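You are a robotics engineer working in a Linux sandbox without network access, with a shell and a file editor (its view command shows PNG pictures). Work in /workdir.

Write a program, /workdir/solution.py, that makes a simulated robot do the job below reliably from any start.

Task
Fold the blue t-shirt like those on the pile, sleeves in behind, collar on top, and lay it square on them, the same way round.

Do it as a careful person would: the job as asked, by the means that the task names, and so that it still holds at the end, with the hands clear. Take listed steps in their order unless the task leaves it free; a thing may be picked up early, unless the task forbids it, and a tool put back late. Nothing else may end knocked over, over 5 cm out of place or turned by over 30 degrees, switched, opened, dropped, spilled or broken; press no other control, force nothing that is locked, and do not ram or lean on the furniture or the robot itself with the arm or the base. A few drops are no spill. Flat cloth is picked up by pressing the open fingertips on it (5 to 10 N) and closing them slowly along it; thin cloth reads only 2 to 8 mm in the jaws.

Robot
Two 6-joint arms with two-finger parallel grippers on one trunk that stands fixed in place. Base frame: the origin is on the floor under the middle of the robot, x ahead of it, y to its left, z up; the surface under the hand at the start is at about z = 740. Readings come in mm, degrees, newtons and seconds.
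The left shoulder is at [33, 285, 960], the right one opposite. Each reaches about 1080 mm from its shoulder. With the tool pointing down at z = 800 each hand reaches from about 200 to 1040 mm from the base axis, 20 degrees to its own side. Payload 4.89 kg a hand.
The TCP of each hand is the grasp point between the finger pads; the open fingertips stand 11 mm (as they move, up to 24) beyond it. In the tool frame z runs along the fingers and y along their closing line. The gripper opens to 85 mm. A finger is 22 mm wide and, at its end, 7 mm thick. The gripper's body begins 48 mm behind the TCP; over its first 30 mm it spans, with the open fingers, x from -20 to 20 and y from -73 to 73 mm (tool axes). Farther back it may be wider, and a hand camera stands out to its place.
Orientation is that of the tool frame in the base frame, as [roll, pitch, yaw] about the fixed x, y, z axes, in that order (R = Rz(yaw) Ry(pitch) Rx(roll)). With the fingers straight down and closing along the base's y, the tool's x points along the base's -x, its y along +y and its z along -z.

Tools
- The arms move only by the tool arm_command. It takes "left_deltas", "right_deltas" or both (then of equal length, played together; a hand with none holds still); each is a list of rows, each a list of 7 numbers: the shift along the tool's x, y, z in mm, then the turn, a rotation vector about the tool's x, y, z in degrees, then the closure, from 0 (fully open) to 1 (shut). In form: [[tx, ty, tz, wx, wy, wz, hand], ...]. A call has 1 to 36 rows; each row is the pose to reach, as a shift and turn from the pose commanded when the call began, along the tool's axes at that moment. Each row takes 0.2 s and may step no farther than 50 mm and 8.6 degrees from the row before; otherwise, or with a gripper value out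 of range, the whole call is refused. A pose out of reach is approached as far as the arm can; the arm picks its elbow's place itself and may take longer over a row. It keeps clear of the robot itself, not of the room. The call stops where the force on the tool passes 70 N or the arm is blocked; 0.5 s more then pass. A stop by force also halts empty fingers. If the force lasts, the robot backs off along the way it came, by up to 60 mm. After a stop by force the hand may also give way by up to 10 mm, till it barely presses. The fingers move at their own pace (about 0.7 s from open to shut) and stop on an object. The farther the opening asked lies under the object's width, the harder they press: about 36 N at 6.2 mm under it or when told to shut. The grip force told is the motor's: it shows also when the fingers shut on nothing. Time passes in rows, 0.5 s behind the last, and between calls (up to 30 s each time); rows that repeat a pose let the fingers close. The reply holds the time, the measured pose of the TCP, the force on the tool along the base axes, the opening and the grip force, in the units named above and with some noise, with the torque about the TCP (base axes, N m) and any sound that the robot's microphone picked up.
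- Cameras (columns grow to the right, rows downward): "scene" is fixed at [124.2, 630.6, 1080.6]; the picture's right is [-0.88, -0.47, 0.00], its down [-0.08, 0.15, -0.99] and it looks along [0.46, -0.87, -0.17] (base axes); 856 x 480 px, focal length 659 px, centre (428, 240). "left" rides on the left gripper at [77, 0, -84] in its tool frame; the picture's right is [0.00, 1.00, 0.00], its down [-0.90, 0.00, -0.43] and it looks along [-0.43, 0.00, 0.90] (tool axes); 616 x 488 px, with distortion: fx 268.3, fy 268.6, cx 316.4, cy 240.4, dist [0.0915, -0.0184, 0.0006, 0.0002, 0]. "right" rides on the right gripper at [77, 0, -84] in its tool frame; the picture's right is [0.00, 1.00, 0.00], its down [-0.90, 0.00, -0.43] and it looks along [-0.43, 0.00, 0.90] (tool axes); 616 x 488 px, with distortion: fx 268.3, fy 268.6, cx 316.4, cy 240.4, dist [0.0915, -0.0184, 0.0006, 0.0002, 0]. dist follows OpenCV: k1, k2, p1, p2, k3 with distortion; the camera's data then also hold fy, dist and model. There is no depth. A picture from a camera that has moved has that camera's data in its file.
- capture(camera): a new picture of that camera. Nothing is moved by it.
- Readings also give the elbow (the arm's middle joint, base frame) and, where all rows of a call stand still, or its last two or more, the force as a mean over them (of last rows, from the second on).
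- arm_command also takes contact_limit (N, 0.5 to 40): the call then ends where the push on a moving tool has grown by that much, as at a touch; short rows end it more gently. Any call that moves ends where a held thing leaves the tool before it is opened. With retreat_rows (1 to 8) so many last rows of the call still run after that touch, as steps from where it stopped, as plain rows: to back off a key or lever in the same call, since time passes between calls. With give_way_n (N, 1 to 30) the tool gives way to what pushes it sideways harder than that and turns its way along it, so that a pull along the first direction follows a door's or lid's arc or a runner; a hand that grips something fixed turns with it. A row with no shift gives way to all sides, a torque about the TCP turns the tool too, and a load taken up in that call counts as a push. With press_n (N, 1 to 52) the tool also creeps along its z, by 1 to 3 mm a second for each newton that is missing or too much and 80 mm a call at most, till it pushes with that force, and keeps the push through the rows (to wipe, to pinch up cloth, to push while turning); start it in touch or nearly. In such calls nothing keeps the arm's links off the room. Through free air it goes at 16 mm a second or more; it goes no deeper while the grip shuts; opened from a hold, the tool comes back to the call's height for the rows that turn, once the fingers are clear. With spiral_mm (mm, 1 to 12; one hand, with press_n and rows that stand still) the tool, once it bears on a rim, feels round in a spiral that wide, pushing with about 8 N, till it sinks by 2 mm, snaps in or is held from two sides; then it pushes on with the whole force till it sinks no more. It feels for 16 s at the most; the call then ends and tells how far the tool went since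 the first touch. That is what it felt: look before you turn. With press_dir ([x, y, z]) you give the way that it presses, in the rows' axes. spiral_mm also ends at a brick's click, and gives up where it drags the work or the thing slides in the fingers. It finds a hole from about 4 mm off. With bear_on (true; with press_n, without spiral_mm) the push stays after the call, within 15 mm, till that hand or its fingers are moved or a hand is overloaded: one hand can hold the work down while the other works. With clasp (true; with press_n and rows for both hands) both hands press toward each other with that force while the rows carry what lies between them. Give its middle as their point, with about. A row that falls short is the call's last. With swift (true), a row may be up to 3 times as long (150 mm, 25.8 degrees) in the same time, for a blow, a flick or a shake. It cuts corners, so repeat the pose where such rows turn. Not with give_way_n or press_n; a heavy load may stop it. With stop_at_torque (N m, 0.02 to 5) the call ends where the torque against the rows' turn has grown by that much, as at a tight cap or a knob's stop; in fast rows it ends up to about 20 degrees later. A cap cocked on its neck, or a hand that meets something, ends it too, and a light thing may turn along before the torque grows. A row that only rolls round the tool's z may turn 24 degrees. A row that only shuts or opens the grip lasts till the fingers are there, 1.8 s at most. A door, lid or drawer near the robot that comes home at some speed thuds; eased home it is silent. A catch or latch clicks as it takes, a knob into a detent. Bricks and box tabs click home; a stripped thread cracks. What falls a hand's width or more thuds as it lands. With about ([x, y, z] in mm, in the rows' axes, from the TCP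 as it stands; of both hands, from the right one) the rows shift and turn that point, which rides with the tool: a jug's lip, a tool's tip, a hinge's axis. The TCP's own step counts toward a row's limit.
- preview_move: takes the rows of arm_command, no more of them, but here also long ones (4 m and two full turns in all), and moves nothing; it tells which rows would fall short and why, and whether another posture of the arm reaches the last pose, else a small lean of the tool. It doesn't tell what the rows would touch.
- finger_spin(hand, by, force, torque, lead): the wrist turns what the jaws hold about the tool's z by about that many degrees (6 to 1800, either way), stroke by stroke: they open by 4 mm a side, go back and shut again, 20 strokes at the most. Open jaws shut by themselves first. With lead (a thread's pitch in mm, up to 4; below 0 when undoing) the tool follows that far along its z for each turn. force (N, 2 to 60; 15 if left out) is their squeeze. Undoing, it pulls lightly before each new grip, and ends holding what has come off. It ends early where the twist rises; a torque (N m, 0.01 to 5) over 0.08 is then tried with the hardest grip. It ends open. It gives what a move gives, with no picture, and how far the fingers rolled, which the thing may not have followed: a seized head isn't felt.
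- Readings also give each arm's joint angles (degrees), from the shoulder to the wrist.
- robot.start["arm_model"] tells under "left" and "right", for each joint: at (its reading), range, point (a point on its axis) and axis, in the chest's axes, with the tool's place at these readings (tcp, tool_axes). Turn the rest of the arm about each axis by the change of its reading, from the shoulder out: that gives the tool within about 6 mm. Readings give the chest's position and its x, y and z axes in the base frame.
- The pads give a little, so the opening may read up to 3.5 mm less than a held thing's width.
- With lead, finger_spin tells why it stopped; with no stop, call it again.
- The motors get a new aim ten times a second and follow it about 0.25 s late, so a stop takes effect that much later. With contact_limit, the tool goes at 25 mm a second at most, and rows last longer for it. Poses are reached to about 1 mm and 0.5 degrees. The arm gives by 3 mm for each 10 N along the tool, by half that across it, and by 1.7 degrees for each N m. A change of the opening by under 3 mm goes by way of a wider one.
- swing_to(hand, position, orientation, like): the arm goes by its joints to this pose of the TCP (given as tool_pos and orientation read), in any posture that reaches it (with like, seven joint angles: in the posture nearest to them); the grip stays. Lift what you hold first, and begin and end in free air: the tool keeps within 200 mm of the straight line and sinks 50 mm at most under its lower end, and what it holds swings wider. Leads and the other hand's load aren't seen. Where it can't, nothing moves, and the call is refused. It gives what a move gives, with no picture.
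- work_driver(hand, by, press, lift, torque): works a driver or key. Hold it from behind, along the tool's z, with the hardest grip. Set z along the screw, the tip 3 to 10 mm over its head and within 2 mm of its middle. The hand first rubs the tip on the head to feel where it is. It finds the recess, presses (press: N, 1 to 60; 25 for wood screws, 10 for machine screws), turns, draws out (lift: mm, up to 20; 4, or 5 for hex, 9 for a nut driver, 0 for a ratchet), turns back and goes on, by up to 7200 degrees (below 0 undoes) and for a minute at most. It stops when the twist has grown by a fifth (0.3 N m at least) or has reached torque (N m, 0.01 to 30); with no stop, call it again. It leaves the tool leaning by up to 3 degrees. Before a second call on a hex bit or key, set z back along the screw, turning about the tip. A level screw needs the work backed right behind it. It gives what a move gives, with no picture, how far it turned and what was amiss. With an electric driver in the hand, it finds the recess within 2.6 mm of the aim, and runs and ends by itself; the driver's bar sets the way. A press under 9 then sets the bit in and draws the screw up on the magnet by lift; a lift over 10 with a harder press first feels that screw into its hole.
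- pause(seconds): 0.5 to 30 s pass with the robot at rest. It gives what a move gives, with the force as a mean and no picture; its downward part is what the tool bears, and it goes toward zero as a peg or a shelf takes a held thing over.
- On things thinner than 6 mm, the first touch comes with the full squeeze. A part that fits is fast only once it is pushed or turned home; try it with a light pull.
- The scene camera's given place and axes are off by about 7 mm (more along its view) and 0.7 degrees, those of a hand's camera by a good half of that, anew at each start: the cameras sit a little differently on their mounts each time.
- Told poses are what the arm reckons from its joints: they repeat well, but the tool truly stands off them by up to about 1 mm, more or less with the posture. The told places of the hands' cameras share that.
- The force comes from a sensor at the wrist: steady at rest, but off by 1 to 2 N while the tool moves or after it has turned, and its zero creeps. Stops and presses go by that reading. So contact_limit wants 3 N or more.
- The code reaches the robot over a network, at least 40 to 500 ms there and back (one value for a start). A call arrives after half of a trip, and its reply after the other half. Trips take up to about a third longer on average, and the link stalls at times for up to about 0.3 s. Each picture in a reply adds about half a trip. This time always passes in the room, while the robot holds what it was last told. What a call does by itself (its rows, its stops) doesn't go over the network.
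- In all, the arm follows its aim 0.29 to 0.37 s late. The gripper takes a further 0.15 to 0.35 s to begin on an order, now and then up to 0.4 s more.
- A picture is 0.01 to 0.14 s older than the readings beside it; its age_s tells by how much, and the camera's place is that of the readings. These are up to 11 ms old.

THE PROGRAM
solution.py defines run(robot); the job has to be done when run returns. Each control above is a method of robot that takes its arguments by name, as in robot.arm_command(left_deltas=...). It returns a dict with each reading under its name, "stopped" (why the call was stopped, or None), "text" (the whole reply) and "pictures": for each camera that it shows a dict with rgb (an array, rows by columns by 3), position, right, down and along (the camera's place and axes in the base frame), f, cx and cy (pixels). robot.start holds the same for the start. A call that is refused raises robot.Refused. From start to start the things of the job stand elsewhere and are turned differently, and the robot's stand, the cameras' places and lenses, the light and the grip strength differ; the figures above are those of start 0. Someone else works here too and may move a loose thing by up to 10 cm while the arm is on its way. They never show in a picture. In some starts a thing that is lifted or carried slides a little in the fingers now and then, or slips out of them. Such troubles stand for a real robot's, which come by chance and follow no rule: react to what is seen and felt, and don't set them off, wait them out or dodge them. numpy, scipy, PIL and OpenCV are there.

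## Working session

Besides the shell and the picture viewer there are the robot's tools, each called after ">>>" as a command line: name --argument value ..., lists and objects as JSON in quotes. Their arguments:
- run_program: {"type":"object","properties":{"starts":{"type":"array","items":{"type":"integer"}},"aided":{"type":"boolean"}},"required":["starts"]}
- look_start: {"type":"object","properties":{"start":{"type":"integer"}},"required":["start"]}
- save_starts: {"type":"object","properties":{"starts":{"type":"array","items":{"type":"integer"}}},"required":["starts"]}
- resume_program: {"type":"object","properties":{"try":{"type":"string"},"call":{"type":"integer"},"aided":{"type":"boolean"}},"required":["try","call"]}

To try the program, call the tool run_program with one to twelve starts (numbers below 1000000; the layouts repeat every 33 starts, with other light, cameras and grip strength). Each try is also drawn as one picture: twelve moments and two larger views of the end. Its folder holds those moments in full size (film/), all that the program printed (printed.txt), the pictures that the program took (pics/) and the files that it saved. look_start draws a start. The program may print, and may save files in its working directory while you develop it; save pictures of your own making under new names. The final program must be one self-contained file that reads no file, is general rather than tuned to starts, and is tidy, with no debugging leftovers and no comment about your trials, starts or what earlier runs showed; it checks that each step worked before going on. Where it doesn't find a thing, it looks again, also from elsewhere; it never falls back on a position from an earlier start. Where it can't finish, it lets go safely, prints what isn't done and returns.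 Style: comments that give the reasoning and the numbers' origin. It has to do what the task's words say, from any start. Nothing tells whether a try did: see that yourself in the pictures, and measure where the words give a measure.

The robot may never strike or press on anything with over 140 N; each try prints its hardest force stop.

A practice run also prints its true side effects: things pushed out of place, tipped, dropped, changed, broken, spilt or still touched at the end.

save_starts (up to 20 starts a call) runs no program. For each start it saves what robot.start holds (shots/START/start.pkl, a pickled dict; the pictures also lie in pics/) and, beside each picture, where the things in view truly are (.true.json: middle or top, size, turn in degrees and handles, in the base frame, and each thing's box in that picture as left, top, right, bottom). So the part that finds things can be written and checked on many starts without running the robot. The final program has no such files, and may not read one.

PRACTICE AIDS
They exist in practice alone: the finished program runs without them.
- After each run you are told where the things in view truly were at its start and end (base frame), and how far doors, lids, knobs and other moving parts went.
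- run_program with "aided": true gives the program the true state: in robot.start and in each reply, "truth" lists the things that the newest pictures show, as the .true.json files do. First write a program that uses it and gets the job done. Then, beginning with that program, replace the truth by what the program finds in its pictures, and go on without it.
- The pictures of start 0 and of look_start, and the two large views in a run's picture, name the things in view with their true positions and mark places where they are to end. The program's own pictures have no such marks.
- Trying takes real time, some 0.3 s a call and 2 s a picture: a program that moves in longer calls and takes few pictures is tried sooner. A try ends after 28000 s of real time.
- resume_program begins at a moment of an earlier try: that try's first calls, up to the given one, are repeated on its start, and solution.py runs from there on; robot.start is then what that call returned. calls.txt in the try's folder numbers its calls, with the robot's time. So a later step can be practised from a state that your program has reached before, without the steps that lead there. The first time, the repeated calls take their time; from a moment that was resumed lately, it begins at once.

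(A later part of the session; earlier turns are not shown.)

```bash
cd /workdir/dev; cat p5_shirt.py p6_hold.py
```

```text
# Half the outline of such a shirt lying flat, (u, v) in mm as measured from above: back of the
# neck, collar point, shoulder, the cuff's two corners, armpit, hem corner.
HALF_PATTERN = np.array([(0, 10), (25, 8), (46, 0), (58, 13), (100, 30), (150, 50),
                         (205, 77), (252, 115), (199, 193), (157, 182), (157, 432)], float)
PATTERN = resample(np.vstack([HALF_PATTERN, HALF_PATTERN[:0:-1] * [-1, 1]]), 8.0)
CUFF, ARMPIT, HEM = HALF_PATTERN[[7, 9, 10]]
CORNERS = np.array([CUFF, HEM])


def align(model, outline, axes, mutual=False, scale=15.0):
    """Shift and turn `axes` until the `model` points (in these axes) lie on the outline; points
    more than about `scale` off count little. Gives the axes and the mean distance left."""
    on_outline, on_model = cKDTree(outline), cKDTree(model)
    for _ in range(25):
        a, b = model, outline[on_outline.query(axes.world(model))[1]]
        if mutual:
            a, b = np.vstack([a, model[on_model.query(axes.local(outline))[1]]]), np.vstack([b, outline])
        gaps = np.linalg.norm(axes.world(a) - b, axis=1)
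        weights = 1 / (1 + (gaps / scale) ** 2)
        from_middle, to_middle = np.average(a, 0, weights), np.average(b, 0, weights)
        a, b = axes.world(a) - axes.world(from_middle), b - to_middle
        collar = axes.collar + np.degrees(np.arctan2(weights @ cross(a, b), weights @ (a * b).sum(1)))
        axes = Axes(Axes(to_middle, collar).world(-from_middle), collar)
    return axes, np.minimum(gaps, 50).mean()


class Shirt:
    """The loose shirt as it is seen from above."""

    def __init__(self, outline, face_up, axes=None):
        self.outline, self.face_up, self.axes = outline, face_up, axes
        self.middle = (outline.min(0) + outline.max(0)) / 2
        self.spread = area_of(outline) / area_of(PATTERN)
        if axes is None:
            guesses = [Axes(Axes(outline.mean(0), a).world(-PATTERN.mean(0)), a) for a in range(0, 360, 15)]
            fits = [align(PATTERN, outline[::2], guess, True) for guess in guesses]
            self.axes, self.misfit = min(fits, key=lambda fit: fit[1] + 0.1 * self.stray_notches(fit[0]))
            if self.misfit < 10:        # nearly flat: the body alone gives the axes, wherever the sleeves lie
                self.axes = align(PATTERN[abs(PATTERN[:, 0]) <= HEM[0]], outline, self.axes, scale=6.0)[0]

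    def stray_notches(self, axes):
        """How far the outline's notches lie from the armpits: this tells a side from the hem."""
        before, after = np.roll(self.outline, 8, 0), np.roll(self.outline, -8, 0)
        depth = np.maximum(cross(unit(after - before), self.outline - before), 0.01)
        off = np.linalg.norm(abs(axes.local(self.outline)) - ARMPIT, axis=1)
        return np.average(np.minimum(off, 200), weights=depth ** 3)

    def local(self):
        return self.axes.local(self.outline)

    def extreme(self, direction, v_range=(-np.inf, np.inf)):
        """The outline's farthest point in a direction, in the shirt's axes."""
        points = self.local()
        outside = abs(points[:, 1] - np.clip(points[:, 1], *v_range))
        return points[np.argmax(points @ direction - 10 * outside)]

    def edge(self, start, direction):
        """Where the ray from `start` last leaves the outline, in the shirt's axes."""
        start, direction = np.array(start, float), np.array(direction, float)
        points = self.local() - start
        along, off = points @ direction, abs(cross(points, direction))
        return start + direction * along[off < off.min() + 3].max()

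    def corners(self, side):
        """The cuff's upper corner and the hem's corner on one side, in the shirt's axes."""
        return np.array([self.extreme((side, -0.15), (20, 230)), self.extreme((side, 1))])

    def disorder(self, side):
        """How far the two corners of a side lie from where a flat shirt has them, in sum."""
        return np.linalg.norm(abs(self.corners(side)) - CORNERS, axis=1).sum()

    def flaw(self):
        """How far the outline strays from the flat shirt's, at worst."""
        points = self.local()
        return max(cKDTree(points).query(PATTERN)[0].max(), cKDTree(PATTERN).query(points)[0].max())

    def wrinkles(self, views):
        """How much the body's shading varies over 10 to 30 mm, per mille; the knit alone gives about 9."""
        patch = Patch(self.middle, 300, 2.0)
        body = (abs(self.axes.local(patch.xy) - (0, 230)) < (130, 160)).all(-1)
        total, count = 0.0, 0
        for view in views:
            image, seen = view.from_above(patch, 4.0)
            red, seen = np.log(image[..., 0] + 12.0), cv2.erode(seen.astype("u1"), disc(8))
            total, count = total + seen * (cv2.GaussianBlur(red, (0, 0), 2) - cv2.GaussianBlur(red, (0, 0), 6)), count + seen
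        return 1000 * (total / np.maximum(count, 1))[body].std()

    def tips(self):
        """The two points of the outline that lie farthest apart."""
        apart = np.linalg.norm(self.outline[:, None] - self.outline, axis=-1)
        return self.outline[list(np.unravel_index(apart.argmax(), apart.shape))]

    def outward(self, tip):
        """The direction in which a corner of the outline points."""
        nearby = self.outline[np.linalg.norm(self.outline - tip, axis=1) < 45]
        return bearing(tip - nearby.mean(0) + 5 * unit(tip - self.middle))


OPENING = 44.0      # jaws before a pinch: the inner finger INSET inside the edge, the outer one clear of it
INSET = 28.0
LAYER = 0.8         # what one layer of this cloth adds to the jaws' reading
DRAG = 50.0
GRIP_U = 60.0
LEVEL = 16.0
REACH = 1085.0      # from the shoulder, with the hand in line with the arm and 20 mm to spare
V = dict(hem_in=20, scoop=10, taper=(1, 17), pin=32, trim=0)

# The inner finger comes down on `point` and stays there, so that the garment is not dragged; the
# outer one slides in from the bearing `outward`, which may be varied within `turns` to gain reach.
# Tilting the jaws by `scoop` keeps the outer finger on the table beside a thick edge. A good
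# pinch holds at least so many `layers`.
Pinch = namedtuple("Pinch", "point outward turns scoop layers opening", defaults=(0.0, 2, OPENING))
# Where both hands' fingertips go next, at one height or each at its own.
Leg = namedtuple("Leg", "points height kind speed name", defaults=("low", 150.0, None))


class Hold:
    """The planned route on which two hands pinch the cloth, carry it along legs and rise again."""

    def __init__(self, body, pinches, legs, level=0.0, stiff=False, from_here=True):
        self.opening = pinches[0].opening
        self.forward = unit(np.mean(legs[-1].points, 0) - np.mean(legs[-2].points, 0))
        legs = legs + [Leg(legs[-1].points + 25 * self.forward, legs[-1].height + 70)]
        held = np.array([pinch.point for pinch in pinches])
        rough = awkwardness(body, [(held, 0)] + [leg[:2] for leg in legs])

        def planned(k, ways):
            hands, ways = HANDS[::1 - 2 * k], np.array(ways)
            stops = self.stops(hands, held, ways, legs, level)
            for stop, (h, way, pinch) in product(stops[:2], zip(hands, ways, pinches)):
                stop.poses[h][4:] = -pinch.scoop * heading(way)
            shifts = [np.r_[-self.opening / 2 * heading(way), 0] for way in ways]
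            stops[1].slides = dict(zip(hands, shifts))
            cost, route = body.plan(stops, from_here)
            cost += 2 * rough[k] + sum(((way - pinch.outward) / 30) ** 2 for way, pinch in zip(ways, pinches))
            return cost, route, stops, list(zip(hands, shifts, pinches)), k

        best = (np.inf,)
        for k in np.argsort(rough):
            if rough[k] < min(rough) + (3 if best[0] < body.IMPOSSIBLE else 8):
                ways = [self.easiest_way(body, h, pinch) for h, pinch in zip(HANDS[::1 - 2 * k], pinches)]
                best = min(best, planned(k, ways), key=itemgetter(0))
        if 1 <= best[0] / body.IMPOSSIBLE < 6:     # what suits each hand alone may not suit both
            fans = [pinch.outward + np.linspace(*pinch.turns, 3) for pinch in pinches]
            best = min(best, *(planned(best[-1], ways) for ways in product(*fans)), key=itemgetter(0))
        self.cost, self.route, stops, self.pinches, _ = best
        if stiff and self.cost < body.IMPOSSIBLE:
            cost, route = body.plan(self.untwisted(stops, self.route), from_here)
            self.route = route if cost < body.IMPOSSIBLE else self.route
        for stop, poses in self.route:
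            for pose in poses.values():     # a leaning fingertip, 22 mm wide, comes down with its corner
                pose[2] += 11 * np.sin(np.radians(np.linalg.norm(pose[4:]))) * (stop.name in ("down", "laid"))

    @staticmethod
    def easiest_way(body, hand, pinch):
        """A pinching hand can lean only across its closing line, so far away that line must turn."""
        def cost(way):
            tip = at(pinch.point + pinch.opening / 2 * heading(way), 0)
            poses = [np.r_[tip, body.unwound(hand, tip, way + turn), 0, 0] for turn in (90, -90)]
            return (((way - pinch.outward) / 30) ** 2
                    + 2 * min(body.choices(hand, Stop(None, "pinch"), pose)[0][0] for pose in poses))

        return min(pinch.outward + np.arange(min(pinch.turns), max(pinch.turns) + 1, 12), key=cost)

    def stops(self, hands, held, ways, legs, level):
        """Both hands turn with the line between them, and never the way round that crosses the arms."""
        sides = np.array([1, -1] if hands == HANDS else [-1, 1])

        def stop(points, height, turn, *rest):
            places = zip(hands, points, height + np.zeros(2), ways + 90 + turn)
            return Stop({h: np.r_[at(p, z), yaw, 0, 0] for h, p, z, yaw in places}, *rest)

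        def state(points, height):
            line = sides @ points
            return np.r_[np.mean(points, 0), 90 + wrap(bearing(line) - 90), np.linalg.norm(line), height + np.zeros(2)]

        jaws = held + self.opening / 2 * heading(ways)
        stops = [stop(jaws, level + 90, 0, "pinch", 230.0, "over"),
                 stop(jaws, level + 3 - tip_shortfall(self.opening), 0, "pinch", 120.0, "down")]
        first = before = state(held, level)
        for leg in legs:
            after = state(leg.points, leg.height)
            for step in np.linspace(before, after, int(abs(after[2] - before[2]) // 22) + 2)[1:]:
                points = step[:2] + np.outer(sides, heading(step[2])) * step[3] / 2
                stops.append(stop(points, step[4:], step[2] - first[2], leg.kind, leg.speed))
            stops[-1].name, before = leg.name, after
        return stops

    def width(self):
        left, right = (self.route[-1][1][h][:3] for h in HANDS)
        return np.linalg.norm(left - right)

    def narrow(self, body, width, until=None):
        """Bring the hands to no more than this far apart, up to the waypoint of that name."""
        for stop, poses in self.route:
            line = poses["left"][:3] - poses["right"][:3]
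            step = unit(line) * max(np.linalg.norm(line) - width, 0) / 2
            for h, sign in zip(HANDS, (-1, 1)):
                out = poses[h][:3] + sign * step - body.arms[h].base
                poses[h][:3] = body.arms[h].base + unit(out) * min(np.linalg.norm(out), REACH + 12)
            if until and stop.name == until:
                break
        cost, route = body.plan([Stop(poses, stop.kind, stop.speed, stop.name) for stop, poses in self.route], flips=(0,))
        self.route = route if cost < body.IMPOSSIBLE else self.route

    @staticmethod
    def untwisted(stops, route):
        """A thick packet would be wrung if the hands pitched while they hold it, so they wish for
        the pitch that the hardest waypoint needs from the pinch on."""
        for h in HANDS:
            pitch = max((poses[h][4:] @ heading(poses[h][3]) for stop, poses in route if stop.poses), key=abs)
            for stop, poses in route:
                if stop.poses:
                    stop.poses[h][4:] += pitch * heading(poses[h][3])
        return stops


def awkwardness(body, path):
    """A quick guess at what a hold costs, for each way of sharing it between the hands. `path`
    lists (pair of points, height); the pairs may be whole arrays of candidates."""
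    bases = np.array([body.arms[h].base[:2] for h in HANDS])
    costs = [0.0, 0.0]
    for k, order in enumerate((1, -1)):
        for points, height in path:
            points = points[..., ::order, :]
            # Upright hands reach 920 mm and leaning ones 1060, less above the shoulders.
            far = np.linalg.norm(points - bases, axis=-1) + 0.15 * np.maximum(height - 220, 0)
            reach = np.maximum([(far - 860) / 100, (far - 1020) / 15, (380 - points[..., 0]) / 70], 0)
            uncrossed = cross(unit(points - bases), unit(points[..., :1, :] - points[..., 1:, :])).max(-1)
            costs[k] = costs[k] + ((reach ** 2).sum((0, -1)) + (np.maximum(0.8 - uncrossed, 0) / 0.3) ** 2) / len(path)
    return costs


def laying(body, pinches, ends, way, hang):
    """Lift cloth until it hangs free, `hang` below each hand, and draw it down along `way`. The
    hands go DRAG farther than they sink, so that what already lies on the table is pulled smooth.
    A hand that cannot reach back so far begins later, but still behind its part of the cloth."""
    hang = hang + np.zeros(2)
    start = ends - (hang[:, None] + DRAG) * way
    bases = np.array([arm.base for arm in body.arms.values()]) - TABLE * UP
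    bases = min((bases, bases[::-1]), key=lambda pair: np.linalg.norm(start - pair[:, :2], axis=1).max())
    latest = DRAG - 15 + hang.max() - hang

    def aloft(gone, height, name=None):
        ways = np.linspace(gone, np.maximum(gone, latest), 20)
        points = start + ways[..., None] * way
        beyond = np.hypot(np.linalg.norm(points - bases[:, :2], axis=-1), height - bases[:, 2]) > REACH
        return Leg(points[np.minimum(beyond.sum(0), 19), [0, 1]], height, "free", 230.0, name)

    low = Leg(ends - (70 + 0.7 * DRAG) * way, 55, speed=230.0)
    return pinches, [Leg(np.array([pinch.point for pinch in pinches]), 100, speed=200.0),
                     aloft(0 * hang, hang + 20, "hung"), aloft(25 + 0 * hang, hang - 15),
                     aloft(25 + (hang - 80) / 4, hang - 15 - (hang - 70) / 4),
                     low, Leg(ends, 8, speed=120.0, name="laid")]


def cuff_pinch(axes, corner, turns):
    side = np.sign(corner[0])
    return Pinch(axes.world(corner + [-side * INSET, 4]), bearing(side * axes.u), side * np.array(turns))


def side_points(side):
    """Where a hold by cuff and hem corner sits, in the flat shirt's axes."""
    return np.array([CUFF - [12, 3], HEM - 10]) * [side, 1]


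def side_lay(body, axes, corners, place, side, slant=LEVEL):
    """Take the shirt by the two corners of a side, and lay these at the given side of `place`, coming
    `slant` degrees from the collar's end. What the pinches gather up brings the shirt 15 mm after the hands."""
    cuff = cuff_pinch(axes, corners[0], (-72, 36))
    diagonal = unit(np.sign(corners[0, 0]) * axes.u + axes.v)
    hem = Pinch(axes.world(corners[1]) - INSET * diagonal, bearing(diagonal), (-48, 60))
    held, up = side_points(1), heading(slant)
    return laying(body, [cuff, hem], place.world((held - 15 * up) * [side, 1]), up @ [side * place.u, place.v],
                  (held - CUFF * [-1, 1]) @ up - 10)


def turning(starts, ends, drop):
    """Turn an edge over. The hands go straight up to above the fold and straight down again, so that
    the cloth always hangs slack from them and what lies on the table is not pulled along."""
    way = np.linalg.norm(ends - starts, axis=1)
    return [Leg(starts + part * (ends - starts), part * drop + rise * way, name=name) for part, rise, name in
            ((0.15, 0.2, None), (0.42, 0.42, None), (0.58, 0.42, None), (0.85, 0.17, None), (1.0, 0.0, "laid"))]


def fold_line(v, width):
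    """How far from the middle a side is folded. The fold runs narrower toward the hem, so that the
    lower half later hides behind the upper."""
    return width / 2 - np.interp(v, (CUFF[1], HEM[1]), V["taper"])


def side_fold(axes, corners, width):
    """Sleeve and hem corner go in together; the bend itself takes up about 12 mm. Neither outer
    finger may come from the other hand's side: it would gather up the cloth between the hands."""
    side = np.sign(corners[0, 0])
    pinches = [cuff_pinch(axes, corners[0], (-36, 24)),
               Pinch(axes.world(corners[1] - [side * INSET, 18]), bearing(side * axes.u), (0, 36 * side))]
    # Ripples in the flap come out as it is lifted, so the way is that of a smooth shirt's corners.
    starts = CORNERS - [(INSET + 6, 2), (INSET + 4, 22)]
    ends = np.column_stack([2 * fold_line(starts[:, 1], width) + 12 - starts[:, 0], starts[:, 1] + [5, -5]])
    return pinches, turning(axes.world(starts * [side, 1]), axes.world(ends * [side, 1]), 12)


def near_side(axes):
    """The side of a flat shirt that lies toward the robot."""
    return 1 if axes.u @ axes.world((0, HEM[1] / 2)) < 0 else -1


def sliding(axes, way):
    """Shut fingertips on the folded near side draw the shirt along: it slips more easily on the table
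    than under them."""
    side = near_side(axes)
    points = axes.world([(side * 60, 70), (side * 45, 390)])
    presses = [Pinch(p, bearing(p) + 90, (-48, 48), layers=0, opening=0.0) for p in points]
    return presses, [Leg(points, 4, "pinch"), Leg(points + side * way * axes.u, 4, "pinch")], 4.0


def hem_fold(axes, hem_points, length):
    """The hem goes up behind the shoulders. The thick bend takes up about 20 mm."""
    starts = hem_points - [0, INSET]
    ends = np.column_stack([starts[:, 0], 2 * length - starts[:, 1] + 20])
    starts, ends = axes.world(starts), axes.world(ends)
    return [Pinch(p, bearing(axes.v), (-36, 36), V["scoop"], 3) for p in starts], turning(starts, ends, 20), 2.0


def stacking(axes, length, pile, short=0.0):
    """Hang the packet up by its fold, which pins all flaps, set its collar on the pile's collar
    and lower it toward the pile's fold: that turns it face up. `axes` start at its collar."""
    held = axes.world(mirrored(GRIP_U, length - V["pin"]))
    hang = length + 26 - V["pin"]
    over_pile = lambda v: pile.axes.world(mirrored(-GRIP_U, v + short - length / 2))
    legs = [Leg(held - 0.3 * hang * axes.v, 0.68 * hang),
            Leg(held - 0.8 * hang * axes.v, hang + 20),
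            Leg(held - 0.8 * hang * axes.v, hang + pile.height + 40, name="hung"),
            Leg(over_pile(-4), hang + pile.height + 40, speed=180.0, name="above"),
            Leg(over_pile(-4), hang + pile.height, speed=100.0),
            Leg(over_pile(0.53 * hang), 0.62 * hang + pile.height, speed=120.0),
            Leg(over_pile(hang - 16), pile.height + 19, speed=120.0, name="laid")]
    return [Pinch(p, bearing(axes.v), (-24, 24), 10, 6, V["pin"] + 12) for p in held], legs, 5.0, True
```

```bash
cd /workdir/dev; sed -n 1,420p p7_job.py
```

```text
class Job:
    def __init__(self, robot):
        self.robot, self.body = robot, Body(robot)
        self.corrections = {h: np.zeros(6) for h in HANDS}
        self.pile = self.map = self.top = self.room = self.spot = None
        self.home = {h: self.body.pose(h) for h in HANDS}
        self.shirt_near = self.taken_at = self.views = None

    # ---- looking

    def pictures(self):
        return [View(self.robot.capture(camera=h)["pictures"][h], h, self.corrections[h]) for h in HANDS]

    def view(self, target, distance, aside=130.0, apart=0.0, ahead=None, turns=(0, 0)):
        """Both cameras look at `target` (or at points `apart` to each side of it), each from its own side."""
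        body = self.body
        ahead = bearing(target) if ahead is None else ahead
        for extra in (0, 60, 120):
            left = heading(ahead + 90)
            cost, route = body.plan([Stop({h: body.viewpoint(h, at(target + s * apart * left, 0), distance,
                                                             ahead + turn, s * (aside + extra) * left)
                                           for h, s, turn in zip(HANDS, (1, -1), turns)}, "fixed")], flips=(0,))
            if cost < body.IMPOSSIBLE:
                self.go(route)
                if min(body.opening.values()) < FULL_OPEN:      # wide fingers hide least, but need room
                    body.grip({h: FULL_OPEN for h in HANDS})
                return self.pictures()
        return []

    def survey(self):
        """Find the blue things, then look at them from several sides: that corrects the cameras'
        places, and gives the pile and the free part of the table."""
        views = self.pictures()
        patch = Patch((650, 0), 800, 4.0)
        for elsewhere in ((600, 0), (550, 350), (550, -350), None):
            blue = opened(np.any([view.colours(patch, 30.0)[1] for view in views], 0), 8)
            blue = patch.xy[blue & (patch.xy[..., 0] > 200)]        # the arms have light blue caps
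            if len(blue) > 1000:
                break
            if elsewhere is None:
                raise Setback("no blue shirts are to be seen")
            views += self.view(np.array(elsewhere, float), 600)
        middle = blue.mean(0)
        ahead = wrap(bearing(np.linalg.eigh(np.cov(blue.T))[1][:, 0]), 180)
        views += self.view(middle + 60 * heading(ahead), 600, 60, 150, ahead)
        for distance, aside, turn in ((430, 20, -80), (430, 60, 75), (380, 0, -150), (380, 0, 0)):
            views += self.view(middle, distance, aside, 150, ahead, (turn, -turn))
        self.corrections = calibrate(views, middle)
        for view in views:
            view.position, view.axes = view.corrected(self.corrections[view.camera])
        self.map = Patch(middle, 800, 4.0)
        pile = find_pile(views, self.map)
        if pile is None:
            raise Setback("the pile of folded shirts is not to be seen")
        self.top = table_top(views, self.map, pile.axes.origin)
        self.note_pile(pile)
        loose = opened(silhouette(views, self.map, 10.0)[0], 3) & (self.room > 0)
        if not blobs(loose, 300):
            raise Setback("no loose shirt is to be seen beside the pile")
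        self.shirt_near = self.map.xy[max(blobs(loose, 300), key=np.sum)].mean(0)

    def note_pile(self, pile):
        """Work out the free table, and the heights that hands and arms must keep above."""
        self.pile, patch = pile, self.map
        under_pile = patch.fill(pile.corners(12))
        free = self.top & ~under_pile
        self.room = (ndimage.distance_transform_edt(free) - ndimage.distance_transform_edt(~free)) * patch.step
        # Whatever is not bare table counts as 70 mm high, except the gap between table and robot.
        behind_edge = np.any([patch.sample(self.top, k * patch.xy) for k in np.linspace(0.3, 0.94, 17)], 0)
        things = cv2.dilate((under_pile | (behind_edge & ~self.top)).astype("u1"), disc(24 / patch.step))
        heights = TABLE + things * max(70.0, pile.height + 10)
        self.body.ground = lambda xy: patch.sample(heights, xy)

    def see_shirt(self, near, distance=560.0, height=4.0):
        """The loose shirt's outline, and whether its print shows."""
        for _ in range(4):
            views = self.views = self.view(near, distance)
            for view in views:
                view.hide(np.array([at(c, h) for c in self.pile.corners(14) for h in (0, self.pile.height)]))
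            patch = Patch(near, 480, 2.0)
            cloth, white, seen = silhouette(views, patch, height)
            cloth = opened(cloth, 2) & (self.map.sample(self.room, patch.xy) > -60)
            found = max(blobs(cloth, 3000), key=np.sum, default=None)
            if found is not None:
                outline = patch.outline(found)
                cut = patch.sample(cv2.dilate((~seen).astype("u1"), disc(3)), outline) > 0
                cut &= ~patch.sample(patch.fill(self.pile.corners(50)), outline)
                near = self.shirt_near = outline.mean(0)
                if cut.sum() < 3:
                    return outline, (white & found).sum() > 500
            distance = min(distance + 80, 700)
        self.shirt_near = None
        raise Setback("the loose shirt is not to be seen")

    # ---- choosing places on the table

    def guess(self, *path):
        return np.minimum(*awkwardness(self.body, path))

    def best_place(self, footprint, guess_for, cost_of):
        """Where to lay something down. All places are rated by room and by a guess at the holds that
        follow; the best are planned in full, the more of them the harder they turn out."""
        def cramped(axes):
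            return (np.maximum(45 - self.map.sample(self.room, axes.world(footprint)).min(-1), 0) / 14) ** 2

        def rated(middle, collar):
            place = Axes(Axes(middle, collar).world(-footprint.mean(0)), collar)
            return 8 * cramped(place) + cost_of(place), middle, place

        cells = self.map.xy[::5, ::5][self.room[::5, ::5] > 130]
        middles, collars = np.repeat(cells, 36, 0), np.tile(np.arange(0.0, 360, 10), len(cells))
        axes = Axes(Axes(middles[:, None], collars[:, None]).world(-footprint.mean(0)), collars[:, None])
        guesses = cramped(axes) + guess_for(axes)
        best = (np.inf,)
        for tried in range(1, 13):
            k = guesses.argmin()
            best = min(best, rated(middles[k], collars[k]), key=itemgetter(0))
            if best[0] < 16 * tried:
                return best[2]
            guesses[(np.linalg.norm(middles - middles[k], axis=1) < 70) & (abs(wrap(collars - collars[k])) < 15)] = np.inf
        for _ in range(3):      # at the limit of reach a small shift or turn may do it
            for step in np.vstack([np.diag([20, 20, 7]), -np.diag([20, 20, 7])]):
                if best[0] > self.body.IMPOSSIBLE:
                    best = min(best, rated(best[1] + step[:2], best[2].collar + step[2]), key=itemgetter(0))
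        return best[2]

    def fold_cost(self, place, from_here=False):
        """What the folds and the way to the pile would cost with the shirt flat in this place, and how far
        it had best be drawn toward the robot once its near side is folded in."""
        (width, length), side = self.pile.size, near_side(place)
        cost = lambda *steps: sum(Hold(self.body, *step[:3], from_here=from_here).cost for step in steps)

        def rest(axes):
            return cost(side_fold(axes, CORNERS * [-side, 1], width), hem_fold(axes, mirrored(GRIP_U, HEM[1]), length),
                        stacking(axes, length, self.pile, self.short(length)))

        best = (rest(place), 0)
        half_folded = np.minimum(PATTERN, (width / 2, np.inf)) * [side, 1]
        rooms = [self.map.sample(self.room, place.world(half_folded + [side * way, 0])).min() for way in range(0, 161, 20)]
        way = 20 * np.sum(np.minimum.accumulate(rooms)[1:] >= min(rooms[0], 30))
        if best[0] > 150 and way:
            best = min(best, (80 + cost(sliding(place, way)) + rest(Axes(place.world((side * way, 0)), place.collar)), way))
        return cost(side_fold(place, CORNERS * [side, 1], width)) + best[0], best[1]

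    def short(self, length):
        """By how much the hands fall short of hanging the packet over the pile's collar."""
        for short in np.arange(0.0, 100, 3):
            points = self.pile.axes.world(mirrored(GRIP_U, short - length / 2 - 4))
            poses = [np.r_[at(p, length + self.pile.height + 26), self.pile.axes.collar + 90, 0, 0] for p in points]
            if all(self.body.choices(h, Stop(None), pose)[0][0] < self.body.IMPOSSIBLE for h, pose in zip(HANDS, poses)):
                return short
        return 0.0

    def choose_spot(self):
        """Where the shirt should lie face down to be folded."""
        length = self.pile.size[1]

        def snags(axes):        # the trailing hem corner bunches up if it sweeps over the pile
            sweep = HEM * [-1, 1] - np.outer((20, 45, 70), heading(LEVEL))
            return (self.body.ground(axes.world(sweep)) > TABLE).sum(-1)

        def guess_for(axes):
            sides = [axes.world((CORNERS - [(50, 20), (20, 5)]) * [side, 1]) for side in (1, -1)]
            hung = axes.world(CORNERS * [-1, 1] - [DRAG + 20, 100])
            return (self.guess((hung, 420)) + sum(self.guess((points, 0)) for points in sides) + 2 * snags(axes)
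                    + self.guess(*[(axes.world(mirrored(GRIP_U, v)), 0) for v in (HEM[1] + 30, 80)])
                    + self.guess((axes.world(mirrored(GRIP_U, length)), 0), (self.pile.axes.world(mirrored(-GRIP_U, length)), 0)))

        def cost_of(place):
            # A laid shirt lies up to 4 degrees askew; the folds must be possible either way.
            askew = [Axes(Axes(place.world(PATTERN.mean(0)), place.collar + a).world(-PATTERN.mean(0)), place.collar + a) for a in (-4, 4)]
            return (np.mean([self.fold_cost(p)[0] for p in askew]) + 15 * snags(place)
                    + self.side_hold(place, CORNERS, place, 1, False)[0])

        self.spot = self.best_place(PATTERN[::3], guess_for, cost_of)

    def side_hold(self, axes, corners, place, side, from_here=True):
        """Cost and hold for a lay by one side. With the hands level the shirt hangs evenly between them;
        drawn straight across, which is only for want of reach, it tends to pleat."""
        best = (np.inf,)
        for slant, drawback in ((LEVEL, 0), (0.0, 200)):
            if best[0] > drawback:
                hold = Hold(self.body, *side_lay(self.body, axes, corners, place, side, slant), from_here=from_here)
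                best = min(best, (hold.cost + drawback, hold), key=itemgetter(0))
        return best

    # ---- handling

    def go(self, route, until=None):
        if not self.body.play(route, until):
            raise Setback(f"a move fell short ({self.body.now['stopped'] or 'out of reach'})")

    def take(self, hold):
        body = self.body
        if hold.cost >= body.IMPOSSIBLE:
            raise Setback("the cloth is out of reach")
        body.opening = {h: hold.opening for h in HANDS}
        self.go(hold.route, "over")
        # The force sensors' zero creeps by up to 10 N, and a press goes by their reading.
        idle = self.robot.pause(seconds=0.5)
        self.taken_at = {h: body.pose(h) for h in HANDS}
        self.go(hold.route, "down")
        for h, shift, pinch in hold.pinches:
            self.pinch(h, shift, pinch, idle[h + "_force"][2])

    def pinch(self, hand, shift, pinch, idle_force):
        """Press the fingertips on and shut them slowly; after a miss, try deeper and harder."""
        body = self.body
        down = body.pose(hand)
        for tries, force in enumerate((7.0, 9.0, 10.0)):
            if tries:
                again = down + np.r_[7 * tries * unit(shift), 0, 0, 0]
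                raised = np.r_[30 * UP, 0, 0, 0]
                body.opening[hand] = pinch.opening
                body.command({hand: [body.pose(hand) + raised] * 2 + [again + raised] * 3 + [again + raised / 3, again]})
            body.grip({hand: 0.0}, 6, {hand: shift}, press_n=max(force + idle_force, 1.0), press_dir=(-body.frame(hand)[2]).tolist())
            if body.now[hand + "_gripper_width"] > (pinch.layers - 0.7) * LAYER:
                return
        raise Setback("the cloth could not be pinched")

    def check_held(self):
        """Two layers of this cloth read 1.4 mm or more; empty jaws read 0."""
        if min(self.body.now[h + "_gripper_width"] for h in HANDS) < 0.6:
            raise Setback("a hand holds no cloth")

    def carry(self, hold, until):
        self.go(hold.route, until)
        self.check_held()

    def tauten(self, most):
        """Move the hands apart until the cloth pulls, and give the width at which it is just taut."""
        body = self.body
        line = body.tip("left") - body.tip("right")
        step = np.r_[unit(line), 0, 0, 0] * (most - np.linalg.norm(line)) / 2
        body.play([(Stop(None, speed=25.0), {h: body.pose(h) + s * step for h, s in zip(HANDS, (1, -1))})], contact_limit=3)
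        return np.linalg.norm(body.tip("left") - body.tip("right"))

    def put_down(self, hold):
        """The hands move on while they open, so that the rear finger does not push the cloth back."""
        self.carry(hold, "laid")
        shifts = {h: 15 * np.r_[hold.forward, abs(self.body.frame(h)[2, 1])] for h in HANDS}
        self.body.grip({h: 30.0 for h in HANDS}, 3, shifts)
        self.taken_at = None
        self.go(hold.route)

    def let_go(self):
        """Bring whatever is held back to where it was taken up, and open the fingers low over the table."""
        body = self.body
        if self.taken_at:
            high = {h: np.r_[pose[:2], max(pose[2], body.tip(h)[2]), pose[3:]] for h, pose in self.taken_at.items()}
            low = {h: pose - np.r_[50 * UP, 0, 0, 0] for h, pose in self.taken_at.items()}
            cost, route = body.plan([Stop(high, speed=150.0), Stop(low, speed=120.0)], flips=(0,))
            if cost < body.IMPOSSIBLE:
                body.play(route)
        body.grip({h: OPENING for h in HANDS}, 2)
        self.taken_at = None

    def withdraw(self):
        """Raise the hands and take them to their places at the start: together, or one first."""
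        body = self.body
        raised = {h: body.pose(h) + np.r_[max(TABLE + 200 - body.tip(h)[2], 0) * UP, 0, 0, 0] for h in HANDS}
        ways = [[raised, self.home], [self.home]] + [[raised, {**raised, h: self.home[h]}, self.home] for h in HANDS]
        cost, route = min((body.plan([Stop(poses) for poses in way]) for way in ways), key=itemgetter(0))
        if cost < body.IMPOSSIBLE:
            body.play(route)

    # ---- the steps

    def open_out(self, shirt):
        """Hang a crumpled shirt up by its two farthest tips and draw it out on the table."""
        body, tips = self.body, shirt.tips()
        if cross(tips[0] - tips[1], shirt.outline.mean(0) - tips[1]) < 0:
            tips = tips[::-1]       # so the side that lies on top stays on top
        pinches = [Pinch(tip - INSET * heading(shirt.outward(tip)), shirt.outward(tip), (-60, 60)) for tip in tips]
        half = min(np.linalg.norm(tips[0] - tips[1]), 440) / 2
        # The cloth comes to lie up to 390 mm behind the hands, askew to one side or the other.
        half_print = np.array([(150, -10), (205, 190), (205, 272), (30, 385)], float)
        footprint = resample(np.vstack([half_print, half_print[::-1] * [-1, 1]]), 30)
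        lay = lambda place: laying(body, pinches, place.world(mirrored(half, 0)), -place.v, 380.0)

        def onward(axes):
            return 2 * self.guess((axes.world([(170, 100), (130, 330)]), 0), (self.spot.world(side_points(0)), 0))

        def guess_for(axes):
            ends = [(axes.world(mirrored(half, v)), height) for v, height in ((380 + DRAG, 400), (0, 0))]
            return self.guess((tips, 0), *ends) + onward(axes)

        place = self.best_place(footprint, guess_for, lambda p: Hold(body, *lay(p), from_here=False).cost + 8 * onward(p))
        return self.hang_and_lay(Hold(body, *lay(place)), 40, 8)

    def hang_and_lay(self, hold, slack, ease):
        """The route is planned for the widest hold; the cloth is lifted `slack` narrower, then pulled taut."""
        most = hold.width()
        self.take(hold)
        hold.narrow(self.body, min(most - slack, np.linalg.norm(self.body.tip("left") - self.body.tip("right"))), "hung")
        self.carry(hold, "hung")
        hold.narrow(self.body, self.tauten(most + ease) - ease)
        self.put_down(hold)
        return np.mean([self.body.tip(h)[:2] for h in HANDS], 0) - 200 * hold.forward

    def lay_by_side(self, shirt, by_left):
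        """Hung by the cuff and the hem corner of one side, the shirt and its other sleeve fall straight.
        It is taken by the wearer's left or right as wished, and laid face down, as far as reach allows.
        Gives where it lies then, and whether it was taken by the left."""
        left = -1 if shirt.face_up else 1
        options = []
        for side, toward in product((1, -1), repeat=2):
            cost, hold = self.side_hold(shirt.axes, shirt.corners(side), self.spot, toward)
            ends_face_up = shirt.face_up != (side != toward)
            cost += 450 * ((side == left) != by_left) + (400 if side == left else 40) * ends_face_up
            options.append((cost, hold, side == left))
        _, hold, by_left = min(options, key=itemgetter(0))
        return self.hang_and_lay(hold, 45, 20), by_left

    def look(self, near):
        return Shirt(*self.see_shirt(near))

    def spread(self):
        """Lay the shirt out until it lies flat and face down. A pleat of 15 mm across it takes
        3.5 % off its area; the demands ease a little with each lay."""
        shirt, in_a_row = self.look(self.shirt_near), 0
        for lays in range(V.get("lays", 10)):
            ease = max(lays - 3, 0)
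            if (shirt.spread > 0.978 - 0.008 * ease and shirt.flaw() < 22 + 5 * ease and not shirt.face_up
                    and shirt.wrinkles(self.views) < 13 + 2 * ease):
                cost, way = self.fold_cost(shirt.axes, True)
                if cost < self.body.IMPOSSIBLE:
                    return shirt, way
            if shirt.spread > 0.55 and min(shirt.disorder(1), shirt.disorder(-1)) < 155:
                near, by_left = self.lay_by_side(shirt, in_a_row < (2 if shirt.spread > 0.935 else 1))
            else:
                near, by_left = self.open_out(shirt), False
            shirt, in_a_row = self.look(near), (in_a_row + 1) * by_left
        raise Setback("the shirt will not lie flat")

    def follow(self, shirt, untouched, height):
        """Look again after a fold; the part of the outline that was left alone tells any shift."""
        outline, face_up = self.see_shirt(shirt.middle, 500.0, height)
        local = shirt.local()
        return Shirt(outline, face_up, align(local[untouched(*local.T)], outline, shirt.axes, scale=5.0)[0])

    def turn_over(self, step):
        hold = Hold(self.body, *step)
        self.take(hold)
        self.put_down(hold)

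    def fold_side(self, shirt, side):
        width = self.pile.size[0]
        self.turn_over(side_fold(shirt.axes, shirt.corners(side), width))
        shirt = self.follow(shirt, lambda u, v: (side * u < 0) | ((side * u < 65) & (v < 100)), 7.0)
        off = [side * shirt.edge((0, v), (side, 0))[0] - fold_line(v, width) for v in range(60, 400, 20)]
        if max(off) > 22 or np.mean(off[:9]) < -18:
            raise Setback("a side did not fold in straight")
        return shirt

    def draw_near(self, shirt, way):
        body, shift = self.body, near_side(shirt.axes) * way * shirt.axes.u
        self.take(Hold(body, *sliding(shirt.axes, way), True))
        self.taken_at = None
        for move in (np.r_[shift, 0], 80 * UP):
            body.grip(dict(body.opening), int(np.linalg.norm(move) // 18), {h: move for h in HANDS})
        moved = Shirt(shirt.outline + shift, False, Axes(shirt.axes.origin + shift, shirt.axes.collar))
        moved = self.follow(moved, lambda u, v: abs(u) < HEM[0] + 10, 7.0)
        if moved.spread < shirt.spread - 0.04:
            raise Setback("the shirt crumpled as it was drawn nearer")
        return moved

    def fold_hem(self, shirt):
        length = self.pile.size[1] - V["trim"]
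        v = shirt.edge((0, 0), (0, 1))[1] - INSET
        across = [shirt.edge((0, v), (side, 0))[0] - side * V["hem_in"] for side in (1, -1)]
        across = np.mean(across) + np.array([0.5, -0.5]) * max(across[0] - across[1], 112)
        self.turn_over(hem_fold(shirt.axes, np.array([shirt.edge((u, 0), (0, 1)) for u in across]), length))
        packet = self.follow(shirt, lambda u, v: v < length - 60, 14.0)
        size = fit_box(packet.outline, packet.axes.collar)[1]
        if abs(size - self.pile.size).max() > 28:
            raise Setback("the hem did not fold up to the pile's size")
        return packet

    def stack(self, packet):
        box, (_, length) = fit_box(packet.outline, packet.axes.collar)
        axes = Axes(box.origin, (box.collar + packet.axes.collar) / 2)
        hold = Hold(self.body, *stacking(Axes(axes.world((0, -length / 2)), axes.collar), length, self.pile, self.short(length)))
        self.take(hold)
        self.carry(hold, "hung")
        self.carry(hold, "above")
        self.put_down(hold)

    def pile_views(self):
        near = self.pile.axes.origin
        return self.view(near, 420, ahead=self.pile.axes.collar) + self.view(near, 420, turns=(-70, 70))

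    def see_pile(self):
        return Folded(self.pile_views(), self.pile.axes.origin)

    def faults(self):
        """What is amiss with the shirt on the pile. The limits are those of a neat fold."""
        pile, views = self.pile, self.pile_views()
        top = Folded(views, pile.axes.origin)
        if top.height < pile.height + 15:
            raise Setback("the shirt has not come to lie on the pile")
        u, v = pile.axes.local(top.outline).T
        edges = np.array([np.percentile(u, 85), -np.percentile(u, 15), -v.min(), v.max()])
        # A flap low at a side shows only from that side; seen so, a neat side bulges by 6 mm too.
        patch = Patch(pile.axes.origin, 200, 2.0)
        sides = [opened(view.colours(patch, pile.height + 5)[1], 2) & patch.fill(pile.corners(45)) for view in views[:2]]
        juts = [np.max(s * pile.axes.local(patch.xy[cloth])[:, 0], initial=0) - edge - 6 for s, cloth, edge in zip((1, -1), sides, edges)]
        checks = {"its edges lie over 25 mm off the pile's": abs(edges - np.repeat(pile.size / 2, 2)).max() > 25,
                  "it is not smooth and square": top.fullness < 0.84 or top.height > pile.height + 48,
                  "it does not lie face up, the same way round": (len(top.print) < 0.6 * len(pile.print)
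                                                                  or abs(wrap(top.axes.collar - pile.axes.collar)) > 10),
                  "cloth sticks out by over 15 mm": max(juts) > 15}
        return [fault for fault, found in checks.items() if found]

    def attempt(self):
        if self.shirt_near is None:
            self.survey()
            self.choose_spot()
        shirt, way = self.spread()
        self.note_pile(self.see_pile())
```

```bash
cd /workdir/dev; sed -n 415,445p p7_job.py; echo ------; cat dbg.py ecommon.py e24.py mk.sh ed.py; echo ------; cat ../tmp/dryall.sh
```

```text
    def attempt(self):
        if self.shirt_near is None:
            self.survey()
            self.choose_spot()
        shirt, way = self.spread()
        self.note_pile(self.see_pile())
        side = near_side(shirt.axes)
        shirt = self.fold_side(shirt, side)
        if way:
            shirt = self.draw_near(shirt, way)
        self.stack(self.fold_hem(self.fold_side(shirt, -side)))
        return self.faults()

    def work(self):
        for _ in range(V.get("attempts", 2)):
            try:
                faults = self.attempt()
                self.withdraw()
                return faults
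            except (Setback, self.robot.Refused) as trouble:
                print(f"Setback: {trouble}.")
                self.let_go()
                self.withdraw()
        return ["the shirt is not folded and stacked"]


------
import time as _time, pickle as _pickle
_T0=_time.time()
def LOG(*a):
    with open("log.txt","a") as f: print(*a,file=f)
class Spy:
    """dev wrapper: logs calls, saves pictures"""
    def __init__(s,robot):
        s._r=robot; s.Refused=robot.Refused; s.n=0; s.truth={}
        s.start=dict(robot.start)
        if "left_tool_pos" not in s.start: s.start.update(robot.pause(seconds=0.5))
        if "arm_model" not in s.start: s.start["arm_model"]=ARM_MODEL
        s._t(s.start)
    def _t(s,r):
        seen={}
        for t in r.get("truth") or []:
            if t["name"].startswith("folded") and t["centre"][2]<785: continue
            s.truth[t["name"]]=t
            if t["name"]=="blue t-shirt": seen=t
        return seen
    def __getattr__(s,name):
        f=getattr(s._r,name)
        def g(**k):
            r=f(**k); s.n+=1; t=s._t(r)
            if name=="capture":
                p=dict(r["pictures"][k["camera"]]); p["truth"]=r.get("truth"); p["camera"]=k["camera"]; p["read"]=getattr(s,"_last",None) if "_last" in s.__dict__ else None
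                _pickle.dump(p,open("c%03d_%s.pkl"%(s.n,k["camera"]),"wb"))
                LOG(s.n,"capture",k["camera"],{a:t[a] for a in("own_corners","neck","lies_open","top_z")} if t else "")
            elif "left_tool_pos" in r:
                s._last={a:b for a,b in r.items() if a not in("pictures","truth")}
                rows=len(k.get("left_deltas") or k.get("right_deltas") or [])
                extra=[l for l in r["text"].split("\n") if not l.startswith(("left_","right_","time_s","chest","left joints","right joints"))]
                I=lambda v:" ".join("%.0f"%x for x in v)
                LOG(s.n,name[:5],rows,{a:b for a,b in k.items() if "deltas" not in a} or "","t=%.1f w=%.0f"%(r["time_s"],_time.time()-_T0),*["|%s p %s f %s g %s"%(h[0].upper(),I(r[h+"_tool_pos"])," ".join("%.1f"%x for x in r[h+"_force"]),r[h+"_gripper_width"]) for h in HANDS],*[e[:150] for e in extra])
            return r
        return g
ARM_MODEL={'left': {'at': [11.23, 2.79, 0.0, 99.53, 102.36, 89.93, 11.4], 'range': [[-170.0, 170.0], [-95.0, 112.0], [0.0, 0.0], [2.0, 164.0], [-66.0, 273.0], [-170.0, 170.0], [-175.0, 175.0]], 'point': [[60.0, 420.0, 0.0], [33.1, 284.6, 0.0], [33.1, 284.6, 0.0], [78.9, 409.1, 424.5], [454.6, 334.5, 340.8], [429.8, 209.9, 340.8], [528.0, 190.3, 240.9]], 'axis': [[0.0, 0.0, -1.0], [0.1948, 0.9808, 0.0], [0.0, 0.0, 0.0], [0.1948, 0.9808, 0.0], [-0.1948, -0.9808, 0.0], [0.9808, -0.1948, 0.0007], [-0.0004, 0.0013, 1.0]], 'slides': [False, False, False, False, False, False, False], 'tcp': [528.0, 190.1, 98.9], 'tool_axes': [[-1.0, -0.0029, -0.0004], [-0.0029, 1.0, -0.0013], [0.0004, -0.0013, -1.0]]}, 'right': {'at': [2.16, 3.78, 0.0, 96.52, 100.29, 90.0, 2.18], 'range': [[-170.0, 170.0], [-95.0, 112.0], [0.0, 0.0], [2.0, 164.0], [-66.0, 273.0], [-170.0, 170.0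], [-175.0, 175.0]], 'point': [[60.0, -420.0, 0.0], [54.8, -282.1, 0.0], [54.8, -282.1, 0.0], [87.7, -412.0, 424.1], [473.1, -397.4, 354.0], [468.4, -270.5, 354.0], [568.3, -266.8, 254.0]], 'axis': [[0.0, 0.0, 1.0], [-0.0376, 0.9993, 0.0], [0.0, 0.0, 0.0], [-0.0376, 0.9993, 0.0], [0.0376, -0.9993, 0.0], [-0.9993, -0.0376, 0.0002], [-0.0002, 0.0001, -1.0]], 'slides': [False, False, False, False, False, False, False], 'tcp': [568.2, -266.7, 111.9], 'tool_axes': [[-1.0, 0.0004, 0.0002], [0.0004, 1.0, 0.0001], [-0.0002, 0.0001, -1.0]]}}
import inspect as _insp
R1=lambda v:np.round(np.asarray(v,float)).astype(int).tolist()
def dump(name,**k): _pickle.dump(k,open(name+".pk","wb"))
def why(b,route):
    for i,(st,p) in enumerate(route):
        B=[];out=[]
        for h in HANDS:
            a=b.arms[h]; sp,spin,bend,balls=a.posture(p[h][:3],leaned(p[h][3],p[h][None,4:])); B.append(balls)
            rough=a.side*(p[h][3]-bearing(p[h][:3]-a.base))-12; spin=rough+wrap(spin-rough); up=balls[:,2:-4]
            room=(up[...,2]-Arm.RADII[2:-4]-b.ground(up[...,:2]))[0]; post=(np.hypot(balls[...,0]-a.base[0],balls[...,1])-Arm.RADII-50).min()
            out+=[(h,k,round(float(v))) for k,v in dict(reach=6-sp[0],spin=abs(spin[0])-168,bend=100*(.3-bend[0]),post=-post,**{"room%d"%(room.argmin()+2):3-room.min()}).items() if v>0]
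        g=gaps_between(*B)[0,0]
        if out or g<8: LOG("#why",i,st.name,st.kind,out,"gap %.0f"%g,[R1(p[h]) for h in HANDS])
class Dev(Job):
    def survey(s):
        Job.survey(s); p=s.pile; LOG("#pile",R1(p.axes.origin),round(p.axes.collar,1),R1(p.size),p.height); dump("corr",**s.corrections)
    def choose_spot(s,*a):
        t=_time.process_time(); r=Job.choose_spot(s,*a); LOG("#spot",R1(s.spot.origin),s.spot.collar,"cpu %.1f"%(_time.process_time()-t)); return r
    def take(s,hold):
        LOG("#hold",_insp.stack()[2].function,round(hold.cost,1),"ways",",".join("%s%.0f"%(h[0],wrap(bearing(-x)-p.outward)) for h,x,p in hold.pinches),[(st.name,[R1(p[h]) for h in HANDS]) for st,p in hold.route if st.name in("down","laid")])
        if hold.cost>=1000: why(s.body,hold.route)
        if __import__("os").environ.get("ROUTE")==_insp.stack()[1].function: [print(st.name,st.kind,[R1(p[h]) for h in HANDS]) for st,p in hold.route]
        dump("h%03d"%s.robot.n,pts=[(st.name,[p[h].copy() for h in HANDS]) for st,p in hold.route if st.name in("down","laid")],shifts={h:x for h,x,_ in hold.pinches})
        Job.take(s,hold); LOG("#width",[s.body.now[h+"_gripper_width"] for h in HANDS])
    def tauten(s,most):
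        d=lambda:round(np.linalg.norm(s.body.tip("left")-s.body.tip("right"))); a=d(); w=Job.tauten(s,most); LOG("#taut",a,d(),bool(s.body.now["stopped"])); return w
    def carry(s,hold,until):
        names=[f.function for f in _insp.stack()]
        Job.carry(s,hold,until)
        if "stack" in names: LOG("#"+until,s.robot.n); until=="above" and s.robot.capture(camera="scene")
    def note(s,sh):
        dump("s%03d"%s.robot.n,outline=sh.outline,origin=sh.axes.origin,collar=sh.axes.collar)
        LOG("#shirt",s.robot.n,R1(sh.axes.origin),round(sh.axes.collar,1),"spread %.3f misfit %.1f flaw %.0f"%(sh.spread,getattr(sh,"misfit",0),sh.flaw()),sh.face_up,"L",R1([sh.edge(np.array([u,0]),(0,1))[1] for u in(-50,0,50)]),"W",R1([[sh.edge(np.array([0,v]),(k,0))[0] for k in(-1,1)] for v in(60,120,190,280,370) if v<sh.local()[:,1].max()]))
        return sh
    def look(s,near): sh=Job.look(s,near); LOG("#wr %.1f"%sh.wrinkles(s.views)); return s.note(sh)
    def lay_by_side(s,sh,l):
        s.vary(); r=Job.lay_by_side(s,sh,l); LOG("#lay","B" if r[1] else "A"); return r
    def vary(s): pass
    def pile_views(s): s.pv=Job.pile_views(s); return s.pv
    def let_go(s): LOG("#!",__import__("sys").exc_info()[1]); Job.let_go(s)
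    def follow(s,*a): return s.note(Job.follow(s,*a))
    def faults(s):
        r=Job.faults(s); LOG("#! faults",r); p=s.pile; f=Folded(s.pv,p.axes.origin)
        LOG("#final",R1(p.axes.local(f.axes.origin)),"ang %.1f"%wrap(f.axes.collar-p.axes.collar),R1(f.size),"h",f.height,"full %.2f"%f.fullness,"print",len(f.print),R1(p.axes.local(f.print.mean(0))) if len(f.print) else None,{k:s.robot.truth["blue t-shirt"][k] for k in("top_z",)} if s.robot.truth else "")
        if s.robot.truth: LOG("#corners",R1(p.axes.local(np.array(s.robot.truth["blue t-shirt"]["own_corners"])[:,:2])),R1(p.axes.local(s.robot.truth["blue t-shirt"]["neck"][:2])))
        s.robot.capture(camera="scene"); return r
HEAPS=[[524,-29],[464,-84],[785,-289],[517,12],[478,-126],[486,-219],[558,-231],[666,-31],[501,-63],[660,-90],[780,-110],[367,-36],[484,-65],[385,-196],[394,-306],[742,133],[494,-42],[529,-119],[567,-41],[486,-29],[429,-45],[587,-160],[629,281],[602,-131],[473,-185],[437,-137],[488,-36],[407,-183],[522,-182],[849,283],[537,-164],[756,-18],[621,-78]]
def layout(r): return int(np.linalg.norm(np.array(HEAPS)-r.truth["blue t-shirt"]["centre"][:2],axis=1).argmin()) if "blue t-shirt" in r.truth else -1
def run(robot):
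    r=Spy(robot); V.update(lays=7,attempts=1); Dev(r).work()
cd /workdir/dev; cat p[0-9]_*.py dbg.py ecommon.py $1 > ../solution.py
def sub(f,a,b):
    s=open('/workdir/dev/'+f).read(); assert s.count(a)==1,(f,s.count(a),a); open('/workdir/dev/'+f,'w').write(s.replace(a,b))
def between(f,a,b,new):
    s=open('/workdir/dev/'+f).read(); i=s.index(a); j=s.index(b,i) if b else len(s); open('/workdir/dev/'+f,'w').write(s[:i]+new+s[j:])
------
cd /workdir/tmp; export OMP_NUM_THREADS=1 OPENBLAS_NUM_THREADS=1; echo ${@:-$(ls maps | sed 's/.pkl//' | sort -n)} | xargs -n1 -P2 sh -c 'python3 dry2.py $0 2>&1 | awk "/!!/{if(n++<3)print;next}{print}" | tail -4'
```

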